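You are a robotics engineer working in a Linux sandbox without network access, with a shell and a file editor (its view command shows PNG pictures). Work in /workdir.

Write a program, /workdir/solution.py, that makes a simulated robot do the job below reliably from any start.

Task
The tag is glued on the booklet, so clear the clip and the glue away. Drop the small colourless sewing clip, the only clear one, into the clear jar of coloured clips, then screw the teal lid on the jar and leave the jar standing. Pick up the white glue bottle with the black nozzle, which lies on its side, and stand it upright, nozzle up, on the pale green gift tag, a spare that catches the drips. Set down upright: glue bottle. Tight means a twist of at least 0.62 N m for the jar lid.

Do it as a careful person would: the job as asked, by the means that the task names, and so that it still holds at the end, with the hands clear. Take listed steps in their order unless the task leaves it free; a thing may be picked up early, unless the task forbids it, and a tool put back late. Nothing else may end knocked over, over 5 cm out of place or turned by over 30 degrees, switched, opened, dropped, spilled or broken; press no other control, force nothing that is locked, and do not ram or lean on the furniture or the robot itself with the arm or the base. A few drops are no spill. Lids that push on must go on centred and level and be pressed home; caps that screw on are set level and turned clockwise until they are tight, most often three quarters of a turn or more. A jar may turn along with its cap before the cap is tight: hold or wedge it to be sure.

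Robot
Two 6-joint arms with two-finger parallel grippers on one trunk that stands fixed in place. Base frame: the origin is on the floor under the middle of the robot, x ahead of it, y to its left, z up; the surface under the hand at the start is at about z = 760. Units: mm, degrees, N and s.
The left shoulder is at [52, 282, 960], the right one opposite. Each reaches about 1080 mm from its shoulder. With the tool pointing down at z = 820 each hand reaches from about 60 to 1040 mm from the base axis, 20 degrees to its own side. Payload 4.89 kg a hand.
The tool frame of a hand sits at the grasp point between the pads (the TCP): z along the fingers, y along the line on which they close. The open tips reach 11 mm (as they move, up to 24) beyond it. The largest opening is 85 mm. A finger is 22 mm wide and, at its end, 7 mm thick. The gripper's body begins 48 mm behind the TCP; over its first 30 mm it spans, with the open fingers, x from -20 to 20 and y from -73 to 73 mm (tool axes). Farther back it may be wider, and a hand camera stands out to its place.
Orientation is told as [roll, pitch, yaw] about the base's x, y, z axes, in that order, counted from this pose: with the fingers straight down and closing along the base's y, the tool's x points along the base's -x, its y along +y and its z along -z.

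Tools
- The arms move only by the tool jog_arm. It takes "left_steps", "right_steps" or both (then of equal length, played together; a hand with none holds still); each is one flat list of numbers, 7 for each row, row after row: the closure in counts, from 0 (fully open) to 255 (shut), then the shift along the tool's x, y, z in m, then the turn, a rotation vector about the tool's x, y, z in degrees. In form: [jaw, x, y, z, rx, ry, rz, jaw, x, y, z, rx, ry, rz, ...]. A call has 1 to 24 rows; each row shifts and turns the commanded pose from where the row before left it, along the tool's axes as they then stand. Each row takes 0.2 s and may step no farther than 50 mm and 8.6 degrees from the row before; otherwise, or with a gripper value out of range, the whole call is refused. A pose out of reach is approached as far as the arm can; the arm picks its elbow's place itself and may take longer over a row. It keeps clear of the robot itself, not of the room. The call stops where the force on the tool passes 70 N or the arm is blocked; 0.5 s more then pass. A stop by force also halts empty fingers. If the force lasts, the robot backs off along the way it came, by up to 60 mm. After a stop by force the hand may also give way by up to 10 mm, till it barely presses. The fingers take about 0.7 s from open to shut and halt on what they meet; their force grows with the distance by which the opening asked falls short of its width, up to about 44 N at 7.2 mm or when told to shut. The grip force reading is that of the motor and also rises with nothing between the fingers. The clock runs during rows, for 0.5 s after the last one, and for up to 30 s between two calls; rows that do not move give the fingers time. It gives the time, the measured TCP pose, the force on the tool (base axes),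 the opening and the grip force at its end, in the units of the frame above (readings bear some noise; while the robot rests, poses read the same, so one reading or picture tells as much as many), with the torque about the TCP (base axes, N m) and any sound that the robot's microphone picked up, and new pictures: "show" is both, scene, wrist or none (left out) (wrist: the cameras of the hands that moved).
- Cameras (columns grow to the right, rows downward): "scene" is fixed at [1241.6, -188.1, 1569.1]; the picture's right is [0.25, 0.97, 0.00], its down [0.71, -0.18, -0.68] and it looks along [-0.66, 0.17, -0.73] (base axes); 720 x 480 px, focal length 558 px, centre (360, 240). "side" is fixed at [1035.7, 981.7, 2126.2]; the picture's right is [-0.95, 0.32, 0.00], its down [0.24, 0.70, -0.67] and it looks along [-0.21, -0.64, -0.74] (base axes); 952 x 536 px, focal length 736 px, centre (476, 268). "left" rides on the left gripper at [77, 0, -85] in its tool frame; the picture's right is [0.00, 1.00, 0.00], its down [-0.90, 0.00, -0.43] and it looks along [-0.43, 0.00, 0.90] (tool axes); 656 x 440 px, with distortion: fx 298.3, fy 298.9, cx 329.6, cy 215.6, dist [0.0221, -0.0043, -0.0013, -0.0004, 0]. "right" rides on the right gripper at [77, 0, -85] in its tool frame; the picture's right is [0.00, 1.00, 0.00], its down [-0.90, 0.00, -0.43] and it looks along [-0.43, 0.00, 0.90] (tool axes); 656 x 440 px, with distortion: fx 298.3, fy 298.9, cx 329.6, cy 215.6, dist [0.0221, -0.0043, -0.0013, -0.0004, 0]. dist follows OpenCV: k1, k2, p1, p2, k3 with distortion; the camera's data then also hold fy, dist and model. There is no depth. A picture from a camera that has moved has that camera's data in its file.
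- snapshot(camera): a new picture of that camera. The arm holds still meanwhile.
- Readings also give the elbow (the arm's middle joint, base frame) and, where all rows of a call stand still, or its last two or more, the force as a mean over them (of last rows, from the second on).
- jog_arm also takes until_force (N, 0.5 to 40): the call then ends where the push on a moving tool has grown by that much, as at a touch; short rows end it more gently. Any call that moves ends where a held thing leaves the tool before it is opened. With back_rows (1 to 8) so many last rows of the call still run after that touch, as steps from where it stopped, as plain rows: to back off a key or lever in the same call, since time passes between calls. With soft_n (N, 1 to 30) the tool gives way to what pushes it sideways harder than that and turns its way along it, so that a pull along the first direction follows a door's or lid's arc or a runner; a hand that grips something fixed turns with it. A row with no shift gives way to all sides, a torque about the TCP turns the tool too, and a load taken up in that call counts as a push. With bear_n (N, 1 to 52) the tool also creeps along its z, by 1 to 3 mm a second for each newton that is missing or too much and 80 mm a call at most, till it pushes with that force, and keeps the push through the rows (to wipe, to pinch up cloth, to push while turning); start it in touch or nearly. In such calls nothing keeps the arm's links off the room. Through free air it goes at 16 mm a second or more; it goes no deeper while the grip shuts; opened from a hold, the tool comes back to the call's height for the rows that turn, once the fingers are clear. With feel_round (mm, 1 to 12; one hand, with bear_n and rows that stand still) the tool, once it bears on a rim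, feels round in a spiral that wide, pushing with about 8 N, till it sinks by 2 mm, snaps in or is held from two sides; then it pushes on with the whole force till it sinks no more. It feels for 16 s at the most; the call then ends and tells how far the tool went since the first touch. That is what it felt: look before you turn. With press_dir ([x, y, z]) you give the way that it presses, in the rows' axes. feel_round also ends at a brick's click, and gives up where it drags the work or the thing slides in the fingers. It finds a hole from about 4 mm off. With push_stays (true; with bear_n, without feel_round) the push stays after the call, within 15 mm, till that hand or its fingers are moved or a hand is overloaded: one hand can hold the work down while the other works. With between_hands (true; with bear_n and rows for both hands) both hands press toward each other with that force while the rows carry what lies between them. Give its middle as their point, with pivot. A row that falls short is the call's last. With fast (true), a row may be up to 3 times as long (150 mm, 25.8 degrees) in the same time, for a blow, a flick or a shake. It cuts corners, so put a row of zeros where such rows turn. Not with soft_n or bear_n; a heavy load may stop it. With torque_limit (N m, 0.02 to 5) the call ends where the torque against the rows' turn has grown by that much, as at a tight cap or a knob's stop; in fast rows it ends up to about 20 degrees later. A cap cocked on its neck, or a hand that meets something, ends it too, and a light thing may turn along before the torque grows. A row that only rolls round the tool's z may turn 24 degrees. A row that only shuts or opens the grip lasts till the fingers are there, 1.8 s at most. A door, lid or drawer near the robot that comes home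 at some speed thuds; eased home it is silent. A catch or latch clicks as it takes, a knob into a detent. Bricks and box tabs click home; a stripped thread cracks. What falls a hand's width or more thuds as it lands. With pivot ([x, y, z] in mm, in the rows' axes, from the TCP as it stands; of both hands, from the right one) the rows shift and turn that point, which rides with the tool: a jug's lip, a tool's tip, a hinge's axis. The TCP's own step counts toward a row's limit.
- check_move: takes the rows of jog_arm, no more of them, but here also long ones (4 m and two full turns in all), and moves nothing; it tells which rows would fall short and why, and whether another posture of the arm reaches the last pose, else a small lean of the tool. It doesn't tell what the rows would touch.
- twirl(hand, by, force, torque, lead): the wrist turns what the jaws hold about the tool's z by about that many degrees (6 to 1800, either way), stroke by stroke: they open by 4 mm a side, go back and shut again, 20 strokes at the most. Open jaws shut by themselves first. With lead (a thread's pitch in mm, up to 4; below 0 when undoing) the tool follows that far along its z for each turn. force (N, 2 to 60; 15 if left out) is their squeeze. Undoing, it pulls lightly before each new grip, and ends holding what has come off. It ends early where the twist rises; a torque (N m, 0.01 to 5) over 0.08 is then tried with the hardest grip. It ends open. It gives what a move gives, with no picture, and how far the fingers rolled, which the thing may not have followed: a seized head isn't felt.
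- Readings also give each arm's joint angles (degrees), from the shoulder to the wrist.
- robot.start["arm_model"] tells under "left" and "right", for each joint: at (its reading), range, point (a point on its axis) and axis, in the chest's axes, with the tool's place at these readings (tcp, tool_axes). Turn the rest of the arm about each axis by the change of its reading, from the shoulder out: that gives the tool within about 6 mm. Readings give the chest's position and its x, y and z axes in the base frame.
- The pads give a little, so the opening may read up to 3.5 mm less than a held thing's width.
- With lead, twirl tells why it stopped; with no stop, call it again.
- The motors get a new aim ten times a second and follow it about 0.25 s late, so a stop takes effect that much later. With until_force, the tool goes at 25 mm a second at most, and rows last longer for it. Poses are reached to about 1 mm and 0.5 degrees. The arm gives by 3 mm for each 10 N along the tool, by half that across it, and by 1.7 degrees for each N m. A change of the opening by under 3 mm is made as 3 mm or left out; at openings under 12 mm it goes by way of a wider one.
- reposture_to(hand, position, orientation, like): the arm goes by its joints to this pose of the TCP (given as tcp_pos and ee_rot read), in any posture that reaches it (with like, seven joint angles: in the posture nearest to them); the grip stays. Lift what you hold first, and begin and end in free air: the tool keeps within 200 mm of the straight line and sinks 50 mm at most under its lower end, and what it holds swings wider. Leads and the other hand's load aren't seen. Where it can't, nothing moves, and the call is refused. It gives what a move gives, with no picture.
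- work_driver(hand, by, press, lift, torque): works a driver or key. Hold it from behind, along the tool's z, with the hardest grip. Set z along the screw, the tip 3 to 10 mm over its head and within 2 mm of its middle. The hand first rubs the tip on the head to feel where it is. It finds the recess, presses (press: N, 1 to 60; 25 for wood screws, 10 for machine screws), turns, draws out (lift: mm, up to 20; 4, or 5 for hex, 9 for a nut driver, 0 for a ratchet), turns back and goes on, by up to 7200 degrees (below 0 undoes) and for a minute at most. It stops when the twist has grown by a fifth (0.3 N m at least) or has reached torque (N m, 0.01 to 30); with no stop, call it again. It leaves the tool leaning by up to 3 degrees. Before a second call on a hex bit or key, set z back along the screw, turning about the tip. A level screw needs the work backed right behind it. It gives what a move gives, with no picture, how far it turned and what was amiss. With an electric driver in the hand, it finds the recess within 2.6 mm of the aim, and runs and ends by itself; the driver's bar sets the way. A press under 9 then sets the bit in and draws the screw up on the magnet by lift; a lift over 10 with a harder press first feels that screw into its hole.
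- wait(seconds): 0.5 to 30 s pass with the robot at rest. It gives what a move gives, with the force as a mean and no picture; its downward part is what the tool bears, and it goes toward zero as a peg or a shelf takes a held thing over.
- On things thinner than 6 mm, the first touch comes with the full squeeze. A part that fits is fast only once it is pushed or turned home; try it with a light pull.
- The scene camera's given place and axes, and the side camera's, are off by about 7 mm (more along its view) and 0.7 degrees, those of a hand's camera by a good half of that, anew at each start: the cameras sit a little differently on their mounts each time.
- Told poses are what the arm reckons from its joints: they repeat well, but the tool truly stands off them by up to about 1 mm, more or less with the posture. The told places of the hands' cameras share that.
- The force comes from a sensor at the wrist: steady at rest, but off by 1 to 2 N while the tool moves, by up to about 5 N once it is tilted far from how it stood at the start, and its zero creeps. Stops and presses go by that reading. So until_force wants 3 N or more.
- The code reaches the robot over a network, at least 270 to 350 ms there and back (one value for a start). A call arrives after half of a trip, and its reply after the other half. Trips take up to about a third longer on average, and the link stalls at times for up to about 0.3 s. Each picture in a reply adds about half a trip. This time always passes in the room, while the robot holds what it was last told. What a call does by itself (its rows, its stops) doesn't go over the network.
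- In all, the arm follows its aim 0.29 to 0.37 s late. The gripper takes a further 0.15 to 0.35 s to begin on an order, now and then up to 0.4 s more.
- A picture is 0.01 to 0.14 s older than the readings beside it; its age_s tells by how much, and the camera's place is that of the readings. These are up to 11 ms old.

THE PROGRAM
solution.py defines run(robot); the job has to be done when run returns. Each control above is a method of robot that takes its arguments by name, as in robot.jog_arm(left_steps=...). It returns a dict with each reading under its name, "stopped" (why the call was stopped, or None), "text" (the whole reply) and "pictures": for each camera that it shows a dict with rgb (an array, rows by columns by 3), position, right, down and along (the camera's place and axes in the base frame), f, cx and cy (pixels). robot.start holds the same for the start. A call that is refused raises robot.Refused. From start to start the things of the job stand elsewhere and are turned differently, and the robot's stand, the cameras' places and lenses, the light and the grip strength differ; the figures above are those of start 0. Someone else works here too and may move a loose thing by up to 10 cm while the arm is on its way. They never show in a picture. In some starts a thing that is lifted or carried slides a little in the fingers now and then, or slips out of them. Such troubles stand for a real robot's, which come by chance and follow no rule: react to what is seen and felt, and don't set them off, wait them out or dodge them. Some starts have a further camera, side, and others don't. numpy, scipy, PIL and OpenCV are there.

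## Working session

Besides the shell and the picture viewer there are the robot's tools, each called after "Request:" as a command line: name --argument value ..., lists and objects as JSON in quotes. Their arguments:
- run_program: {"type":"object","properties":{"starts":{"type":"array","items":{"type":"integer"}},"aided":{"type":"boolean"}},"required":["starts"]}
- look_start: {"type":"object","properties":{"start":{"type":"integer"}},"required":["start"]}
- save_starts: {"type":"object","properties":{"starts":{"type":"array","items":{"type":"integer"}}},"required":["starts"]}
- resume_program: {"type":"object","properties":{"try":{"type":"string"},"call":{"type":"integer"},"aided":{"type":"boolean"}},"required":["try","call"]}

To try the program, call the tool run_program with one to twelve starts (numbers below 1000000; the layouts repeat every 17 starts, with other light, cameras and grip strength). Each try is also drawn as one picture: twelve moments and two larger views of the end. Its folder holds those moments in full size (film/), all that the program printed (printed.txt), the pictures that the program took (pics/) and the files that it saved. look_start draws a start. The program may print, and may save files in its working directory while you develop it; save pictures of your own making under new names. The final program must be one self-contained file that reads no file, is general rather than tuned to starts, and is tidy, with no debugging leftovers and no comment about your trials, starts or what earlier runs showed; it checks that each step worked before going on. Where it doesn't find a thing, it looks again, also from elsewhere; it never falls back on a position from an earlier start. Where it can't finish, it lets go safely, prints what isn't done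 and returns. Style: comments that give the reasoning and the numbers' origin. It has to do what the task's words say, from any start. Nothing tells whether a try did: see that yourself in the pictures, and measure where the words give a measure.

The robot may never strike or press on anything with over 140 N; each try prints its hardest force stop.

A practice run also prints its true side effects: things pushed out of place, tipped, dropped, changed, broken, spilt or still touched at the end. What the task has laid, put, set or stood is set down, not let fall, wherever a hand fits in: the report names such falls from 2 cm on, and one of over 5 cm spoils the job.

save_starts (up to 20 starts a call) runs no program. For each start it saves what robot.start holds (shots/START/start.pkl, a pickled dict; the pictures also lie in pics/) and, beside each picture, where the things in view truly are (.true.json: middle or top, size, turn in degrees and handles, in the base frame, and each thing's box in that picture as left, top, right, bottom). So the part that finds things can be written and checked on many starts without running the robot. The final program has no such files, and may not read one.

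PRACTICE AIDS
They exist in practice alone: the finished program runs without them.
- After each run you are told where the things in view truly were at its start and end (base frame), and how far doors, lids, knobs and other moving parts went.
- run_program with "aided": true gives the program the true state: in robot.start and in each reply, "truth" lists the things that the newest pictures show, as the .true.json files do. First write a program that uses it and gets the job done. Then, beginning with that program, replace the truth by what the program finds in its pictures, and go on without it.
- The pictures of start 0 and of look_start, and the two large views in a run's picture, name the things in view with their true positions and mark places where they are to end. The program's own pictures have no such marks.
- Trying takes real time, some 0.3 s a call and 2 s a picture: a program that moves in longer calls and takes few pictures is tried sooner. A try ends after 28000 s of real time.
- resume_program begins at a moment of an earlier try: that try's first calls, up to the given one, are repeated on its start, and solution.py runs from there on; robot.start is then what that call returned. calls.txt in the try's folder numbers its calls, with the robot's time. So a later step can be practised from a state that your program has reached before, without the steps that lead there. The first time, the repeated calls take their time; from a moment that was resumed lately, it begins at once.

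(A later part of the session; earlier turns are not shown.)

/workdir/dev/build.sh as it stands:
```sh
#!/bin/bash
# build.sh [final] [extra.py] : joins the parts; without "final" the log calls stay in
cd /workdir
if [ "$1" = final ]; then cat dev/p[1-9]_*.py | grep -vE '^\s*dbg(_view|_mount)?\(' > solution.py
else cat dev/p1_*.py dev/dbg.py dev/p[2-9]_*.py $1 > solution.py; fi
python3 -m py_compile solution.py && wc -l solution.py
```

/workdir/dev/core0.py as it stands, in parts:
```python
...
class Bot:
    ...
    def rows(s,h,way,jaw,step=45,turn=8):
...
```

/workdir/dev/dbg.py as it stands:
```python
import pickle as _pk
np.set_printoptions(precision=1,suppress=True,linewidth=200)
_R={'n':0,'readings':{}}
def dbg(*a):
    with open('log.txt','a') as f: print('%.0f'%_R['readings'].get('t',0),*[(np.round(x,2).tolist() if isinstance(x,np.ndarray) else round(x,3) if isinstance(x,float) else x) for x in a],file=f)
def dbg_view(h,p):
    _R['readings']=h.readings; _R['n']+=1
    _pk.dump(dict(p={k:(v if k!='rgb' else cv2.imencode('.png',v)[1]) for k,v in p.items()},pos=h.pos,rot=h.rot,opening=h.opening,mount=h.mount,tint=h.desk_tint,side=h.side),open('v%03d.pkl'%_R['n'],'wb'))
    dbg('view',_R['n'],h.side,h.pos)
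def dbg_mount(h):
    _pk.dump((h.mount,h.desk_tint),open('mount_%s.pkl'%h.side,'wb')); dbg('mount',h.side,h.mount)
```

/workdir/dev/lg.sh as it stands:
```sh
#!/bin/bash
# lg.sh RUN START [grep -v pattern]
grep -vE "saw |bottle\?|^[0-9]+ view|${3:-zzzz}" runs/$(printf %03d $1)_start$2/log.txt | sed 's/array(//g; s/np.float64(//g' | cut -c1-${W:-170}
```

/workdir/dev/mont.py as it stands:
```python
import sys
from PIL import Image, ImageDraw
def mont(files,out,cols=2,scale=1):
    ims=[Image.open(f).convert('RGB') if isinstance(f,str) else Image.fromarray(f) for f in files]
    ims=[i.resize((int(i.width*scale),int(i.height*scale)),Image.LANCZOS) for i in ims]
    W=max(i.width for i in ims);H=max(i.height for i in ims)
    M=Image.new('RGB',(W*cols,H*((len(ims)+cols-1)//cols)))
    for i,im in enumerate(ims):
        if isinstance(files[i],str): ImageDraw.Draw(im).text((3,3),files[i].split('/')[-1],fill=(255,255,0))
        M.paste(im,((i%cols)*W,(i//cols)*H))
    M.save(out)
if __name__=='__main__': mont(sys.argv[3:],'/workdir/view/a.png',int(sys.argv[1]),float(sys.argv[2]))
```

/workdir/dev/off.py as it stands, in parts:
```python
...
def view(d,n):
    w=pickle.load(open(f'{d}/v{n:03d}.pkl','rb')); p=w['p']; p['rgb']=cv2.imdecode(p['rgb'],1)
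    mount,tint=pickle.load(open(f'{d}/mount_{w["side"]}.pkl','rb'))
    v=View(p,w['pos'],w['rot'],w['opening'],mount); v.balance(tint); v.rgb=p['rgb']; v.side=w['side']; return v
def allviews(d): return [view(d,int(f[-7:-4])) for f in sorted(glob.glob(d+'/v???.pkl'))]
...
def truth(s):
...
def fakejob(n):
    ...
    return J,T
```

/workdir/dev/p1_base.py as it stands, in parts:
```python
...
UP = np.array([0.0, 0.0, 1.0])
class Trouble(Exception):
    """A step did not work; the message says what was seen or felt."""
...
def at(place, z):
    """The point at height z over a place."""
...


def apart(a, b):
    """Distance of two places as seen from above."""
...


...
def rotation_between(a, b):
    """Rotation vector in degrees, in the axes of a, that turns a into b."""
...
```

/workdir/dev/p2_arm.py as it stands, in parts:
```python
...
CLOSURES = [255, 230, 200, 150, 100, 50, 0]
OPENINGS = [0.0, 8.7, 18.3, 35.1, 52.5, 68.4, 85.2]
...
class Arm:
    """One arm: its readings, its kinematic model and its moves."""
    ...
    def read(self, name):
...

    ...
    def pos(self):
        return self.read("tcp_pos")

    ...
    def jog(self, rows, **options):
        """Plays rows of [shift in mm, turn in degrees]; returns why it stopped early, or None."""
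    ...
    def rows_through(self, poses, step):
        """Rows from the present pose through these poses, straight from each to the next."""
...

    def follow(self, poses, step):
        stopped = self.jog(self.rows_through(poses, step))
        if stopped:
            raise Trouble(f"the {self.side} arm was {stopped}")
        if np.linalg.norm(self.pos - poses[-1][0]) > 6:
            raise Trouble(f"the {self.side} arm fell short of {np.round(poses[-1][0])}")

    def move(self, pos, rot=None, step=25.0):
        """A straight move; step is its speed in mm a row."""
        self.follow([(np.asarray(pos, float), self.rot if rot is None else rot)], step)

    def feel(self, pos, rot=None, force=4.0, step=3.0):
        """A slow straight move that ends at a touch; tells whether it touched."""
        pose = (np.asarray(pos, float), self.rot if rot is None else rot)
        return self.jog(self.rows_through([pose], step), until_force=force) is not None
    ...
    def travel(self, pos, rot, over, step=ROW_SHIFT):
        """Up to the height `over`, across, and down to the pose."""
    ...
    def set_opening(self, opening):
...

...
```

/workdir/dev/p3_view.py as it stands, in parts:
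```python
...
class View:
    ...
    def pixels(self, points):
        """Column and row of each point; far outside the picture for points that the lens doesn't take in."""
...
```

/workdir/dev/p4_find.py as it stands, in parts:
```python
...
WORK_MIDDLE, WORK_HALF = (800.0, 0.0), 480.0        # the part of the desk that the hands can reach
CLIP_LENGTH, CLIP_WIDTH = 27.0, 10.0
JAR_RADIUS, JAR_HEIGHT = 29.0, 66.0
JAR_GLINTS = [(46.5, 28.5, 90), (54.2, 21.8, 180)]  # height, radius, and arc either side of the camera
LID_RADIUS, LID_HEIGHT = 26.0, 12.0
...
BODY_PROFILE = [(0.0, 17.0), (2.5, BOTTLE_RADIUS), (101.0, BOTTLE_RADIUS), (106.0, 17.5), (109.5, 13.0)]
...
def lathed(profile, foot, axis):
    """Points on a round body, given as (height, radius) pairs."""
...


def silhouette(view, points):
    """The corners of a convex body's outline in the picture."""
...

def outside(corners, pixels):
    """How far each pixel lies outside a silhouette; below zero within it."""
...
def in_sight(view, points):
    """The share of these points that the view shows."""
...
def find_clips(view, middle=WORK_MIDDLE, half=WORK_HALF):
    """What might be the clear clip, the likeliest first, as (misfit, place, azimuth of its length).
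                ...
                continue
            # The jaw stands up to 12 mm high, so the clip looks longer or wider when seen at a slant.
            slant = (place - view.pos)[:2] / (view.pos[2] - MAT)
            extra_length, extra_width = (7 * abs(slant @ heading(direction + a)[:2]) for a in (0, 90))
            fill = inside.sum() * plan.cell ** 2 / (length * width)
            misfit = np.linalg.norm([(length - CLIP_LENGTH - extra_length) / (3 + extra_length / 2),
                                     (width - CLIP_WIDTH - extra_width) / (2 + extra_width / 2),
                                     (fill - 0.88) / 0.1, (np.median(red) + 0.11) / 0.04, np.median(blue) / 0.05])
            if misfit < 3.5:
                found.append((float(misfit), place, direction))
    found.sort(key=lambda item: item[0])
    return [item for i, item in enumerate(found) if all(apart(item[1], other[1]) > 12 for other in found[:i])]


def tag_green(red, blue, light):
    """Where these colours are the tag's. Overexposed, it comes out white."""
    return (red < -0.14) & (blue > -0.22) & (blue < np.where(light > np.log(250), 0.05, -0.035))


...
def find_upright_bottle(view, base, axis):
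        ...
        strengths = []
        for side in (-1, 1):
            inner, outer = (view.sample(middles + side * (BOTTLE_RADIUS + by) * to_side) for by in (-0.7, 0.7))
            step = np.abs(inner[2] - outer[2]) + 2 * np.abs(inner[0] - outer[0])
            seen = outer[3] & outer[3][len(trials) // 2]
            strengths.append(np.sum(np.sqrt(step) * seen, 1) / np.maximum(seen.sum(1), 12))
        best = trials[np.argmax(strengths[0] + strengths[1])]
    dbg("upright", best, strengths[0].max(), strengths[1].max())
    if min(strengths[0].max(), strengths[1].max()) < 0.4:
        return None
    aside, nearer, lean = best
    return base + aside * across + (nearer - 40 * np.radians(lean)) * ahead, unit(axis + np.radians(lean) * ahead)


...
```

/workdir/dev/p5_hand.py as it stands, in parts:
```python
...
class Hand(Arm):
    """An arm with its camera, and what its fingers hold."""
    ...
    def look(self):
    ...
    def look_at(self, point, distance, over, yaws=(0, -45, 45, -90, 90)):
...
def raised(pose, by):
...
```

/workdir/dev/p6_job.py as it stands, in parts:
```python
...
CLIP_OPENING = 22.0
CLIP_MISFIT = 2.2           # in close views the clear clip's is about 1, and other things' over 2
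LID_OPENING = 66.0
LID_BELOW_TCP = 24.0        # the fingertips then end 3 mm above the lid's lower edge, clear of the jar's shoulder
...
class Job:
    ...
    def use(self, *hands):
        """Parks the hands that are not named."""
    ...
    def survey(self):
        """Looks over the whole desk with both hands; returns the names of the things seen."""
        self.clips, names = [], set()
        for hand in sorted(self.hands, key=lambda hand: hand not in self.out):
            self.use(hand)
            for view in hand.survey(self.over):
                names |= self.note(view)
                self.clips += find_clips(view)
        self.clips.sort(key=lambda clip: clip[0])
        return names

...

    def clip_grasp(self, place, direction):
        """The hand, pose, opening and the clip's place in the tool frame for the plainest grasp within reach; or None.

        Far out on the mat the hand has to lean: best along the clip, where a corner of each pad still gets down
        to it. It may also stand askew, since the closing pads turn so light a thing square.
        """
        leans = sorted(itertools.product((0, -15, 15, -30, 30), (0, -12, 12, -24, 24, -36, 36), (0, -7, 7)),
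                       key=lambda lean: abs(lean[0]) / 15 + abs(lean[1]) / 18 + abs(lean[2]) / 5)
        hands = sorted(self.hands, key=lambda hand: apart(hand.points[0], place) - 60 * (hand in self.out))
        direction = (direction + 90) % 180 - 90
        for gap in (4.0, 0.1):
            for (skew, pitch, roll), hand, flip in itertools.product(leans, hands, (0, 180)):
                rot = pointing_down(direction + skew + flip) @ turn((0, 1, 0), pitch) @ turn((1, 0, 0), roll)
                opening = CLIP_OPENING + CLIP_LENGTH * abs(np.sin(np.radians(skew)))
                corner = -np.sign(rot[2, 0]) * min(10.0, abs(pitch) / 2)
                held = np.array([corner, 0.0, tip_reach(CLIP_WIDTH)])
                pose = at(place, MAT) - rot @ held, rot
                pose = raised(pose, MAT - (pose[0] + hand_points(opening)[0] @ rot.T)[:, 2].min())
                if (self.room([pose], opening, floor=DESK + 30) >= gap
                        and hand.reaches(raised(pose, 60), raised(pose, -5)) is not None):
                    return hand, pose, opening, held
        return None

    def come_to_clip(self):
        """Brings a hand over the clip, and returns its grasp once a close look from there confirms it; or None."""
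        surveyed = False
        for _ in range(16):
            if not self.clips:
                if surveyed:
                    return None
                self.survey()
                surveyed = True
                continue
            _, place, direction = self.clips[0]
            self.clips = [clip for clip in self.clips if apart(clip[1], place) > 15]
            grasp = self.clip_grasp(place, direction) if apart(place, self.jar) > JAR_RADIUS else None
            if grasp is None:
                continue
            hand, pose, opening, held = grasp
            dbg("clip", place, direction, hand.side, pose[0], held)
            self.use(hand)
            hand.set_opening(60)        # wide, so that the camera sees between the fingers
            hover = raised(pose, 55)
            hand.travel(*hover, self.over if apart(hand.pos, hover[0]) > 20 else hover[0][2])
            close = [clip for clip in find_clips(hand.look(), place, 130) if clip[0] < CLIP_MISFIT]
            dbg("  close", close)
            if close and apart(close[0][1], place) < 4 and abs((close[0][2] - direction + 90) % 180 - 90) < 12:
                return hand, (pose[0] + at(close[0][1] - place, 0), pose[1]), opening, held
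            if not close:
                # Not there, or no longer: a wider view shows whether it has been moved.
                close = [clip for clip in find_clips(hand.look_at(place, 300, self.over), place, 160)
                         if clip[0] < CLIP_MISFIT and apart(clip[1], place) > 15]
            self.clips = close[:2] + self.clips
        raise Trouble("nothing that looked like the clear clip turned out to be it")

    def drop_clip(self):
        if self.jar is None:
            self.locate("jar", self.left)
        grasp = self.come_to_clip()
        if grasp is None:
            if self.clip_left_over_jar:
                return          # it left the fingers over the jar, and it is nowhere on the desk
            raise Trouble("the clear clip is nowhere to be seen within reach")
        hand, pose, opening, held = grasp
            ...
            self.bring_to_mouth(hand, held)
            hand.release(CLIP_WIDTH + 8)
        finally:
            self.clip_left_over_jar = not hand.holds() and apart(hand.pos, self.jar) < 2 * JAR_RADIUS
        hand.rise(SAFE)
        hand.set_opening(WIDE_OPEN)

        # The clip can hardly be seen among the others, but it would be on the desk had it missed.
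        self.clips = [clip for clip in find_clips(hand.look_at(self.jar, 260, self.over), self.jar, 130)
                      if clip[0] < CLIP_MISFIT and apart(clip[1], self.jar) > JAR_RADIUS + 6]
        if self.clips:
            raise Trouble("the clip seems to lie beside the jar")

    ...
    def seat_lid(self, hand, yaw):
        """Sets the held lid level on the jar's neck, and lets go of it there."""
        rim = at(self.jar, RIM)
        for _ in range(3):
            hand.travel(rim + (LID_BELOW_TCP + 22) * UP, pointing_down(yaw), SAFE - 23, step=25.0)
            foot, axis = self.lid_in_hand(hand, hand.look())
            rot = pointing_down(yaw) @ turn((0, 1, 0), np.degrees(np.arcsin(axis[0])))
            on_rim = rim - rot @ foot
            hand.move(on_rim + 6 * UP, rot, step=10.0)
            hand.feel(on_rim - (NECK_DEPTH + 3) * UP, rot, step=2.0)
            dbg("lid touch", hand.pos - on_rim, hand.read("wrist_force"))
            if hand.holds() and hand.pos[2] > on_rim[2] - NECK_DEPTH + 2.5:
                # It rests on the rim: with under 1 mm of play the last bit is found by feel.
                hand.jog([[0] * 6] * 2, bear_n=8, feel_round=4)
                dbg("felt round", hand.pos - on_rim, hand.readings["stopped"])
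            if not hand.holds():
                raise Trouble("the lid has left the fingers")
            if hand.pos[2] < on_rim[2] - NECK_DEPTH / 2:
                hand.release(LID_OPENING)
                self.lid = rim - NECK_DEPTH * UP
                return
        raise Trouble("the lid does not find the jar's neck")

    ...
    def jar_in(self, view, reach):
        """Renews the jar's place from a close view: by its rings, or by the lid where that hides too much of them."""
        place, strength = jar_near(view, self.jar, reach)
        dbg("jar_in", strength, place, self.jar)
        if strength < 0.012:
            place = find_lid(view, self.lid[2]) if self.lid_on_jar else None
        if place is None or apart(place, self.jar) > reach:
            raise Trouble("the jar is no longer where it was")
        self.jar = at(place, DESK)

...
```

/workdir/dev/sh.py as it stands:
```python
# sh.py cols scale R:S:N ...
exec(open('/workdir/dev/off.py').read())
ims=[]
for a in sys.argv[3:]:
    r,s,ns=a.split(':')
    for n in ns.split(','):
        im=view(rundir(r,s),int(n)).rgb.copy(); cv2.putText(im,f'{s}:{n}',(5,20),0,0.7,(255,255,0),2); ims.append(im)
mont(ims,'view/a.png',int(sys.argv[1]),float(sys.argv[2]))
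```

```bash
cd /workdir
for s in 24 26; do grep -B3 -A2 TROUBLE runs/016_start$s/log.txt | cut -c1-140; done; tail -n +1 runs/016_start24/calls.txt | awk 'NR>160 && NR<178' | cut -c1-220; dev/lg.sh 16 22 "   turn" | sed -n '/grasp bottle/,$p'
```

```text
223    turn 264 0.9 [751.3, 30.1, 841.0] [2.5, -1.8, 3.0]
235 view 20 right [771.0, -26.4, 788.1]
235 jar_in 0.015 [749.38, 32.48, 760.0] [750.78, 30.28, 760.0]
241 TROUBLE the right arm fell short of [ 897.  -28. 1016.]
252 view 21 right [896.6, -27.4, 1016.1]
252    bottle? (array([993.9, -50.5, 760. ]), array([0., 0., 1.])) 0.181 0.382
269    turn 264 0.88 [751.0, 30.3, 840.7] [1.3, -1.8, 0.1]
281 view 21 right [771.6, -27.6, 790.0]
281 jar_in 0.021 [750.0, 32.2, 760.0] [750.2, 30.2, 760.0]
287 TROUBLE the right arm fell short of [ 894.  -25. 1024.]
298 view 22 right [894.9, -25.3, 1023.0]
298    bottle? (array([1419.6,  204.7,  760. ]), array([0., 0., 1.])) 0.221 0.0
161 272.5 s snapshot
162 274.4 s jog_arm
163 275.8 s jog_arm
164 278.9 s jog_arm
165 280.3 s wait
166 280.6 s snapshot
167 282.6 s jog_arm
168 288.1 s jog_arm
169 289.9 s jog_arm
170 292.2 s jog_arm
171 293.7 s jog_arm
172 295.7 s jog_arm
173 297.4 s jog_arm
174 301.9 s jog_arm
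175 303.2 s wait
176 303.5 s snapshot
177 305.4 s jog_arm
294 grasp bottle 36.3 [887.1, 41.1, 790.9]
304 set_down True [0.45, -0.13, 4.17] [0.4, 1.6, -0.3] [-0.21, 0.13, -0.07]
325 lies at [-0.12999999523162842, -0.12999999523162842, -0.11999999731779099] [1.409999966621399, 1.4299999475479126, 1.3799999952316284]
333 lies at [-0.12999999523162842, -0.10999999940395355, -0.10999999940395355] [1.3799999952316284, 1.3799999952316284, 1.3899999856948853]
336 grasp bottle 36.3 [712.5, -176.9, 790.1]
340 TROUBLE the right arm was stopped in row 16 (right hand): the held thing left the tool; the commanded pose is now the measured one
363 lies at [-0.11999999731779099, -0.10999999940395355, -0.10999999940395355] [1.2599999904632568, 1.3300000429153442, 1.1799999475479126]
371 lies at [-0.11999999731779099, -0.10999999940395355, -0.10000000149011612] [1.2999999523162842, 1.340000033378601, 1.2999999523162842]
373 grasp bottle 36.3 [687.8, -243.6, 790.8]
381 upright [0.5, -7.5, -1.25] 0.55 0.745
381 bottle in hand ([ 642.8, -367.1,  785.5]), [0., 0., 1.])) [639.93, -370.46, 760.0] [639.66, -371.92, 760.0]
386 set_down True [0.16, 0.34, 6.72] [1.0, 2.8, 2.2] [-0.27, 0.2, -0.08]
391 upright [0.0, 3.0, 1.0] 0.444 0.656
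391 on tag [22, 29] 1.0 0.0
```

```bash
cd /workdir && cat > dev/sum.py <<'EOF'
# sum.py RUN : key figures per start
import sys,glob,re
for d in sorted(glob.glob(f'/workdir/runs/{int(sys.argv[1]):03d}_start*'),key=lambda d:int(d.split('start')[1])):
    L=open(d+'/log.txt').read().replace('array(','').replace('np.float64(','').splitlines()
    g=lambda k:[l.split(k,1)[1].strip() for l in L if k in l]
    tw=[l.split()[2:4] for l in L if '   turn' in l][-3:]
    print(d.split('_')[-1],'| clip',[re.findall(r'\(([\d.]{4})',c)[:2] for c in g('  close')],[c.split()[0] for c in g('grasp clip')],
      '| rings',[c.split()[0] for c in g('jar_in')],'| near',[c.split()[-1] for c in g(' near ')],'| touch',[c.split(']')[0].split(',')[-1] for c in g('lid touch')],'| tw',' '.join(':'.join(t) for t in tw),
      '| up',' '.join(g(' upright ')),'| tag',g('on tag'),'| T',len(g('TROUBLE')))
EOF
python3 dev/sum.py 16 | tr -d "'"
```

```text
start20 | clip [[1.54], [1.06]] [10.1] | rings [0.118, 0.094, 0.113, 0.024] | near [1.0, 1.0] | touch [ -1.44] | tw 262:0.7 264:0.79 266:0.83 | up [-0.25, -6.0, -1.25] 0.652 0.899 [-0.25, 4.0, 0.0] 0.548 0.783 | tag [[22, 29] 1.0 0.0] | T 0
start21 | clip [[0.71]] [10.0] | rings [0.119, 0.09, 0.109, 0.017] | near [1.0, 1.0] | touch [ -2.28] | tw 259:0.65 261:0.78 263:0.85 | up [1.5, -5.25, 0.25] 0.653 0.819 [0.0, 5.25, 2.0] 0.542 0.679 | tag [[22, 29] 1.0 0.0] | T 0
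start22 | clip [[0.69]] [10.1] | rings [0.106, 0.066, 0.107, 0.012] | near [1.0, 1.0] | touch [ -0.86] | tw 264:0.73 266:0.78 268:0.84 | up [0.5, -7.5, -1.25] 0.55 0.745 [0.0, 3.0, 1.0] 0.444 0.656 | tag [[22, 29] 1.0 0.0] | T 1
start23 | clip [[0.75]] [10.0] | rings [0.129, 0.1, 0.099, 0.024] | near [1.0, 1.0] | touch [ -0.91] | tw 260:0.7 262:0.79 264:0.87 | up [1.25, -4.5, -1.0] 0.558 0.863 [-0.5, 3.75, 0.25] 0.508 0.663 | tag [[23, 29] 1.0 0.0] | T 0
start24 | clip [[0.83]] [9.9] | rings [0.116, 0.08, 0.116, 0.015] | near [1.0, 1.0] | touch [ -8.61] | tw 260:0.71 262:0.76 264:0.9 | up [0.5, -4.5, 0.25] 0.617 0.844 [-0.75, 3.25, 2.0] 0.483 0.693 | tag [[22, 29] 1.0 0.0] | T 1
start25 | clip [[0.72]] [9.9] | rings [0.13, 0.092, 0.107, 0.022] | near [1.0, 1.0] | touch [ -1.07] | tw 260:0.59 264:0.73 266:0.81 | up [-0.25, -3.75, 3.0] 0.709 0.886 [-0.25, 5.0, 1.75] 0.576 0.727 | tag [[22, 29] 1.0 0.0] | T 0
start26 | clip [[0.76], [2.11]] [10.1] | rings [0.13, 0.081, 0.117, 0.021] | near [1.0, 1.0] | touch [ -0.66] | tw 260:0.69 262:0.8 264:0.88 | up [0.25, -3.25, 2.25] 0.602 0.877 [-0.75, 5.25, 1.0] 0.57 0.727 | tag [[23, 29] 1.0 0.0] | T 1
start27 | clip [[0.67, 1.50]] [9.9] | rings [0.118, 0.094, 0.102, 0.017] | near [1.0, 1.0] | touch [ -1.85] | tw 263:0.72 265:0.78 267:0.86 | up [1.25, -6.0, -1.0] 0.664 0.834 [-0.5, 4.5, -0.5] 0.518 0.642 | tag [[23, 29] 1.0 0.0] | T 0
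```

```bash
cd /workdir && for s in 20 26 27; do grep -E "clip|close|view (9|1[0-2]) " runs/016_start$s/log.txt | sed 's/array(//g; s/np.float64(//g' | cut -c1-200; done; python3 dev/sh.py 3 0.8 16:20:9,10 16:26:9,10 16:27:9
```

```text
54 clip [862.52, 161.39, 766.0] 98.746 left [862.52, 161.39, 786.24] [-0.0, 0.0, 24.59]
72 view 9 left [863.1, 161.0, 841.4]
72   close [(1.542733871416801, [861.8, 166.6, 766. ]), 95.59934713085559)]
72 clip [861.79, 166.62, 766.0] 95.599 left [861.79, 166.62, 786.24] [-0.0, 0.0, 24.59]
76 view 10 left [861.6, 166.5, 841.1]
76   close [(1.0680724537611033, [862.3, 166.4, 766. ]), 94.8644916630535)]
85 grasp clip 10.1 [862.4, 167.1, 786.4]
93 view 11 left [749.8, 79.6, 879.6]
98 view 12 left [750.5, 80.3, 853.3]
58 clip [904.11, 139.88, 766.0] 23.963 left [904.11, 139.88, 786.24] [-0.0, 0.0, 24.59]
75 view 9 left [904.0, 140.4, 841.9]
75   close [(0.7656083174763706, [868.5,  97.1, 766. ]), 14.036236360087344)]
75 clip [868.55, 97.12, 766.0] 14.036 left [868.55, 97.12, 786.24] [-0.0, 0.0, 24.59]
83 view 10 left [868.7, 97.4, 840.6]
83   close [(2.119719630872206, [869.1,  98.4, 766. ]), 16.460005810983205)]
94 grasp clip 10.1 [868.7, 98.0, 786.8]
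100 view 11 left [749.1, 30.0, 879.1]
106 view 12 left [750.1, 28.7, 854.3]
56 clip [862.32, 113.76, 766.0] 147.095 left [862.32, 113.76, 786.24] [-0.0, 0.0, 24.59]
72 view 9 left [863.1, 113.9, 841.9]
72   close [(0.6756968442762172, [862. , 113.9, 766. ]), 146.8214782393453), (1.500080985741059, [952.4,  58.3, 766. ]), 146.30992679697874)]
82 grasp clip 9.9 [862.1, 114.0, 786.8]
88 view 10 left [750.8, 79.7, 879.6]
94 view 11 left [750.3, 80.2, 853.9]
102 view 12 left [773.5, 80.3, 926.3]
```

View /workdir/view/a.png

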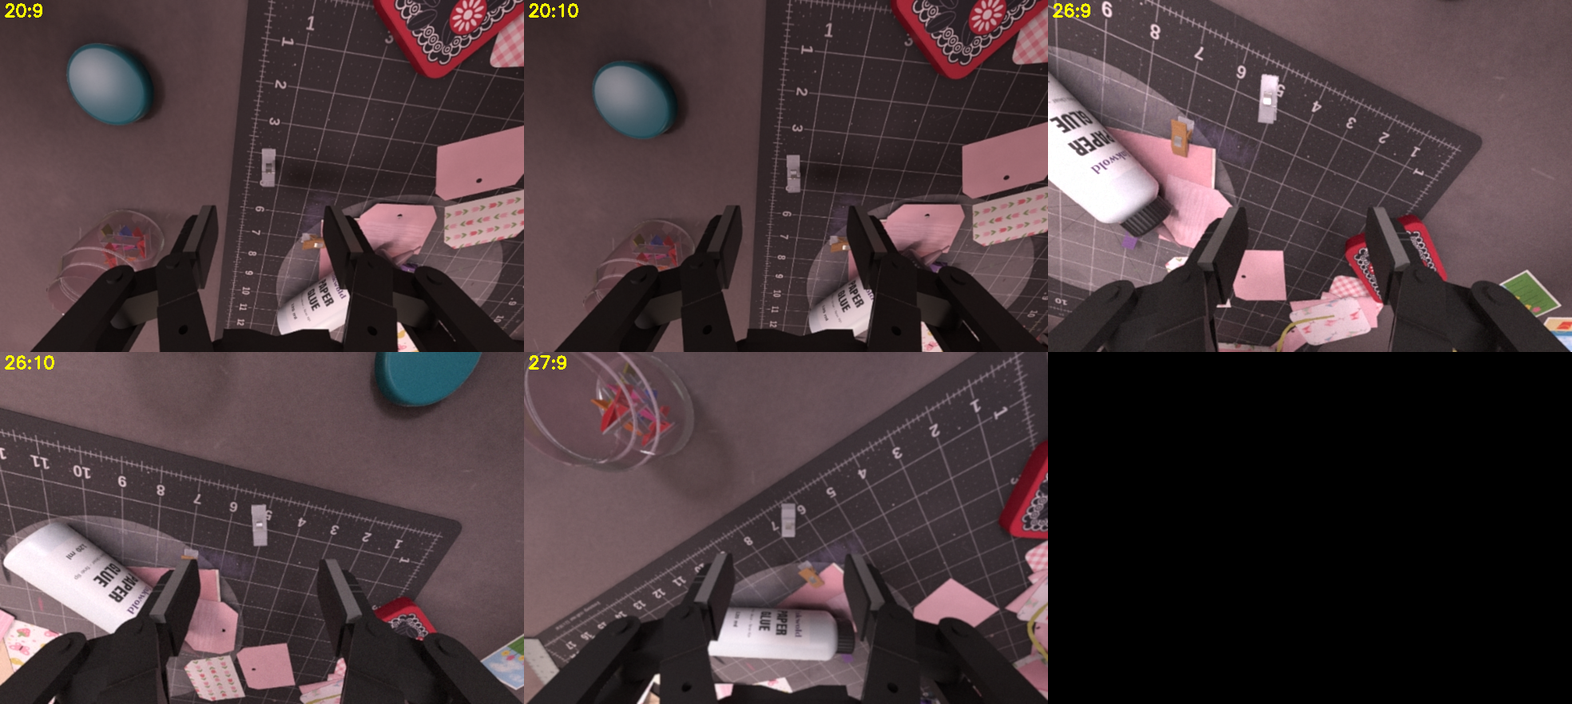

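```bash
cd /workdir && cat > dev/t28.py <<'EOF'
exec(open('/workdir/dev/off.py').read())
from multiprocessing import Pool
def one(d):
    s=int(d.split('start')[1]); T=truth(s); c=T['sewing clip']['centre']; J,_=fakejob(s); tr=[];fa=[]
    for n in range(1,11):
        v=view(d,n)
        if n>8 and v.opening_<30: continue
        cl=find_clips(v) if n<=8 else find_clips(v,v.hand_pos,130)
        sil=silhouette(v,lathed(BODY_PROFILE,*J.bottle))
        t=[m for m,p,a in cl if apart(p,c)<8 or (s==26 and apart(p,(869,98))<8)]
        tr.append('%.1f'%t[0] if t else '-' if in_sight(v,lathed([(0,20)],np.array(c,float),UP))==1 else '.')
        fa+=[(round(m,1),n,tuple(np.round(p[:2]-J.jar[:2]).astype(int).tolist())) for m,p,a in cl if m<2.8 and apart(p,c)>=8 and not(s==26 and apart(p,(869,98))<8) and outside(sil,v.pixels(p[None]))[0]>0]
    return s,' '.join(tr),sorted(fa)[:4]
ds=sum((sorted(glob.glob(f'runs/{int(r):03d}_start*')) for r in sys.argv[1:]),[])
with Pool(8) as P:
    for r in P.map(one,ds): print(*r)
EOF
sed -i "s/v.side=w\['side'\]; return v/v.side=w['side']; v.opening_=w['opening']; return v/" dev/off.py; nproc; time python3 dev/t28.py 15 16
```

```text
2
0 0.8 1.1 0.7 1.3 . 2.1 2.6 . 0.8 [(2.6, 2, (302, 43)), (2.6, 3, (146, -52))]
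1 . 1.1 1.3 0.6 . 1.3 1.0 0.6 0.7 [(2.8, 3, (98, -78))]
2 . 1.2 0.9 1.0 . 1.8 1.9 1.2 1.4 [(2.1, 6, (151, -226)), (2.6, 7, (208, -130)), (2.8, 5, (276, -86))]
20 2.5 2.4 1.5 1.9 . . 1.4 . 1.5 1.3 [(2.3, 2, (150, -223)), (2.6, 8, (150, -225))]
21 1.7 0.7 0.7 1.4 . . . . 0.7 [(1.7, 2, (216, -189)), (2.3, 8, (217, -188)), (2.7, 8, (97, -180))]
22 2.0 0.7 0.6 1.4 . . . . 0.7 [(2.3, 8, (150, -225)), (2.5, 9, (191, 59)), (2.7, 7, (208, -131)), (2.8, 7, (375, -110))]
23 2.5 0.9 0.9 0.8 2.0 1.2 1.5 . 0.8 [(2.7, 6, (144, -52))]
24 . 1.7 - . - 1.9 1.8 0.8 0.9 [(2.5, 5, (158, -116)), (2.7, 8, (204, -126)), (2.8, 8, (96, -228))]
25 1.3 0.9 0.9 1.2 . . . . 0.7 [(2.6, 7, (208, -129)), (2.7, 6, (372, -109))]
26 1.3 1.0 0.9 1.2 . 2.1 2.6 . 0.8 2.0 [(2.8, 5, (204, -130))]
27 0.9 0.9 0.9 1.5 . 2.7 2.7 . 0.7 [(2.7, 8, (150, -225)), (2.8, 3, (146, -52))]
real	0m11.676s
user	0m21.044s
sys	0m1.696s
```

```bash
cd /workdir && python3 - <<'EOF'
s=open('dev/p2_arm.py').read()
a=s.index('    def follow('); b=s.index('    def move(')
s=s[:a]+'''    def follow(self, poses, step):
        # Rows count from the commanded pose, which may be a degree off the measured one; after a long way
        # that leaves some mm, which a second call makes up.
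        for allowed in (4.0, 6.0):
            stopped = self.jog(self.rows_through(poses, step))
            if stopped:
                raise Trouble(f"the {self.side} arm was {stopped}")
            dbg("miss", self.pos - poses[-1][0], rotation_between(self.rot, poses[-1][1])) if np.linalg.norm(self.pos - poses[-1][0]) > 3 else 0
            if np.linalg.norm(self.pos - poses[-1][0]) < allowed:
                return
            poses = poses[-1:]
        raise Trouble(f"the {self.side} arm fell short of {np.round(poses[-1][0])}")

'''+s[b:]
open('dev/p2_arm.py','w').write(s)

s=open('dev/p4_find.py').read()
s=s.replace("strengths[1].max()) < 0.4:","strengths[1].max()) < 0.35:")
s=s.replace("if misfit < 3.5:","if misfit < WORST_MISFIT:")
s=s.replace("CLIP_LENGTH, CLIP_WIDTH = 27.0, 10.0\n","CLIP_LENGTH, CLIP_WIDTH = 27.0, 10.0\nWORST_MISFIT = 3.5                                  # in units of each measure's usual scatter\n")
s=s.replace('''def tag_green(''','''def likeliest_clips(sightings):
    """The few places where most views agree on a clip; a chance likeness seldom holds from another side."""
    def doubt(clip):
        return sum(other[0] - WORST_MISFIT for other in sightings if apart(other[1], clip[1]) < 8) + clip[0]

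    return distinct(sorted(sightings, key=doubt))[:4]


def tag_green(''')
s=s.replace('''    found.sort(key=lambda item: item[0])
    return [item for i, item in enumerate(found) if all(apart(item[1], other[1]) > 12 for other in found[:i])]
''','''    return distinct(sorted(found, key=lambda clip: clip[0]))


def distinct(clips):
    """The first of each group of clips that are in the same place."""
    return [clip for i, clip in enumerate(clips) if all(apart(clip[1], other[1]) > 12 for other in clips[:i])]
''')
open('dev/p4_find.py','w').write(s)

s=open('dev/p6_job.py').read()
s=s.replace("        self.clips, names = [], set()\n","        sightings, names = [], set()\n")
s=s.replace('''                self.clips += find_clips(view)
        self.clips.sort(key=lambda clip: clip[0])
''','''                sightings += self.clips_in(view, WORK_MIDDLE, WORK_HALF, WORST_MISFIT)
        self.clips = likeliest_clips(sightings)
''')
s=s.replace('''    def clip_grasp(self''','''    def clips_in(self, view, middle, half, misfit=CLIP_MISFIT):
        """What a view shows that may be the clear clip, but for what is in the jar or a part of the bottle."""
        clips = [clip for clip in find_clips(view, middle, half) if clip[0] < misfit]
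        if self.jar is not None:
            clips = [clip for clip in clips if apart(clip[1], self.jar) > JAR_RADIUS + 3]
        if self.bottle is not None:
            bottle = silhouette(view, lathed(BODY_PROFILE, *self.bottle))
            clips = [clip for clip in clips if outside(bottle, view.pixels([clip[1]])) > 0]
        return clips

    def clip_grasp(self''')
a=s.index('    def come_to_clip(self):'); b=s.index('    def drop_clip(')
s=s[:a]+'''    def come_to_clip(self):
        """Brings a hand over the clip, and returns its grasp once a close look from there confirms it; or None."""
        surveyed = False
        for _ in range(16):
            if not self.clips and not surveyed:
                self.survey()
                surveyed = True
            if not self.clips:
                break
            _, place, direction = self.clips[0]
            self.clips = [clip for clip in self.clips if apart(clip[1], place) > 15]
            grasp = self.clip_grasp(place, direction)
            if grasp is None:
                continue
            hand, pose, opening, held = grasp
            dbg("clip", place, direction, hand.side, pose[0], held)
            self.use(hand)
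            hand.set_opening(60)        # wide, so that the camera sees between the fingers
            hover = raised(pose, 55)
            hand.travel(*hover, self.over if apart(hand.pos, hover[0]) > 20 else hover[0][2])
            close = self.clips_in(hand.look(), place, 130)
            dbg("  close", close)
            if close and apart(close[0][1], place) < 4 and abs((close[0][2] - direction + 90) % 180 - 90) < 12:
                return hand, (pose[0] + at(close[0][1] - place, 0), pose[1]), opening, held
            if not close:
                # Not there, or no longer: a wider view shows whether it has been moved.
                close = [clip for clip in self.clips_in(hand.look_at(place, 300, self.over), place, 160)
                         if apart(clip[1], place) > 15]
            self.clips = close[:2] + self.clips
        return None

'''+s[b:]
s=s.replace('''        self.clips = [clip for clip in find_clips(hand.look_at(self.jar, 260, self.over), self.jar, 130)
                      if clip[0] < CLIP_MISFIT and apart(clip[1], self.jar) > JAR_RADIUS + 6]
''','''        self.clips = self.clips_in(hand.look_at(self.jar, 260, self.over), self.jar, 130)
''')
s=s.replace("CLIP_MISFIT = 2.2           # in close views the clear clip's is about 1, and other things' over 2\n","CLIP_MISFIT = 2.4           # in close views the clear clip's is about 1, or 2 where it touches the mat's print\n")
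s=s.replace("strength < 0.012:","strength < 0.01:")
open('dev/p6_job.py','w').write(s)
EOF
cat > dev/inj.py <<'EOF'

# ---- practice only: lets the held thing go in mid-carry, once for each kind listed
_INJ={'todo':None,'what':None,'rng':None,'left':0}
_jog0=Arm.jog; _grasp0=Hand.grasp
def _grasp(self,what,a,b):
    _grasp0(self,what,a,b)
    if _INJ['rng'] is None:
        _INJ['rng']=np.random.default_rng(int(abs(self.robot.start['pictures']['scene']['position'][0])*1000)); _INJ['todo']=list(INJECT)
    _INJ['what']=None
    if what!='jar' and _INJ['todo'] and _INJ['todo'][0][0]==what and (what!='lid' or self.pos[2]<800):
        _,lo,hi=_INJ['todo'].pop(0); _INJ['what']=(what,self.side); _INJ['left']=int(_INJ['rng'].integers(lo,hi+1))
def _jog(self,rows,**o):
    if _INJ['what'] and _INJ['what'][1]==self.side and self.closure==255 and not o:
        if len(rows)>_INJ['left']:
            k=_INJ['left']; what=_INJ['what'][0]; _INJ['what']=None
            c=int(np.interp(self.opening+9,OPENINGS,CLOSURES)); flat=[]
            for i,row in enumerate(rows[:min(k+4,24)]): flat+=[255 if i<k else c,*(float(v)/1000 for v in row[:3]),*(float(v) for v in row[3:])]
            flat+=[c,0,0,0,0,0,0]*min(3,24-len(flat)//7)
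            self.readings.update(self.robot.jog_arm(**{f"{self.side}_steps":flat})); _jog0(self,[[0]*6])
            dbg('INJECTED',what,self.pos,self.opening); return 'stopped: practice drop'
        _INJ['left']-=len(rows)
    elif self.closure!=255 and _INJ['what'] and _INJ['what'][1]==self.side: _INJ['what']=None
    return _jog0(self,rows,**o)
Arm.jog=_jog; Hand.grasp=_grasp
EOF
(cat dev/inj.py; echo "INJECT=[('clip',2,10),('lid',2,11),('bottle',3,16),('bottle',99,99),('bottle',12,24)]") > dev/x.py; dev/build.sh dev/x.py
```

```text
1553 solution.py
```

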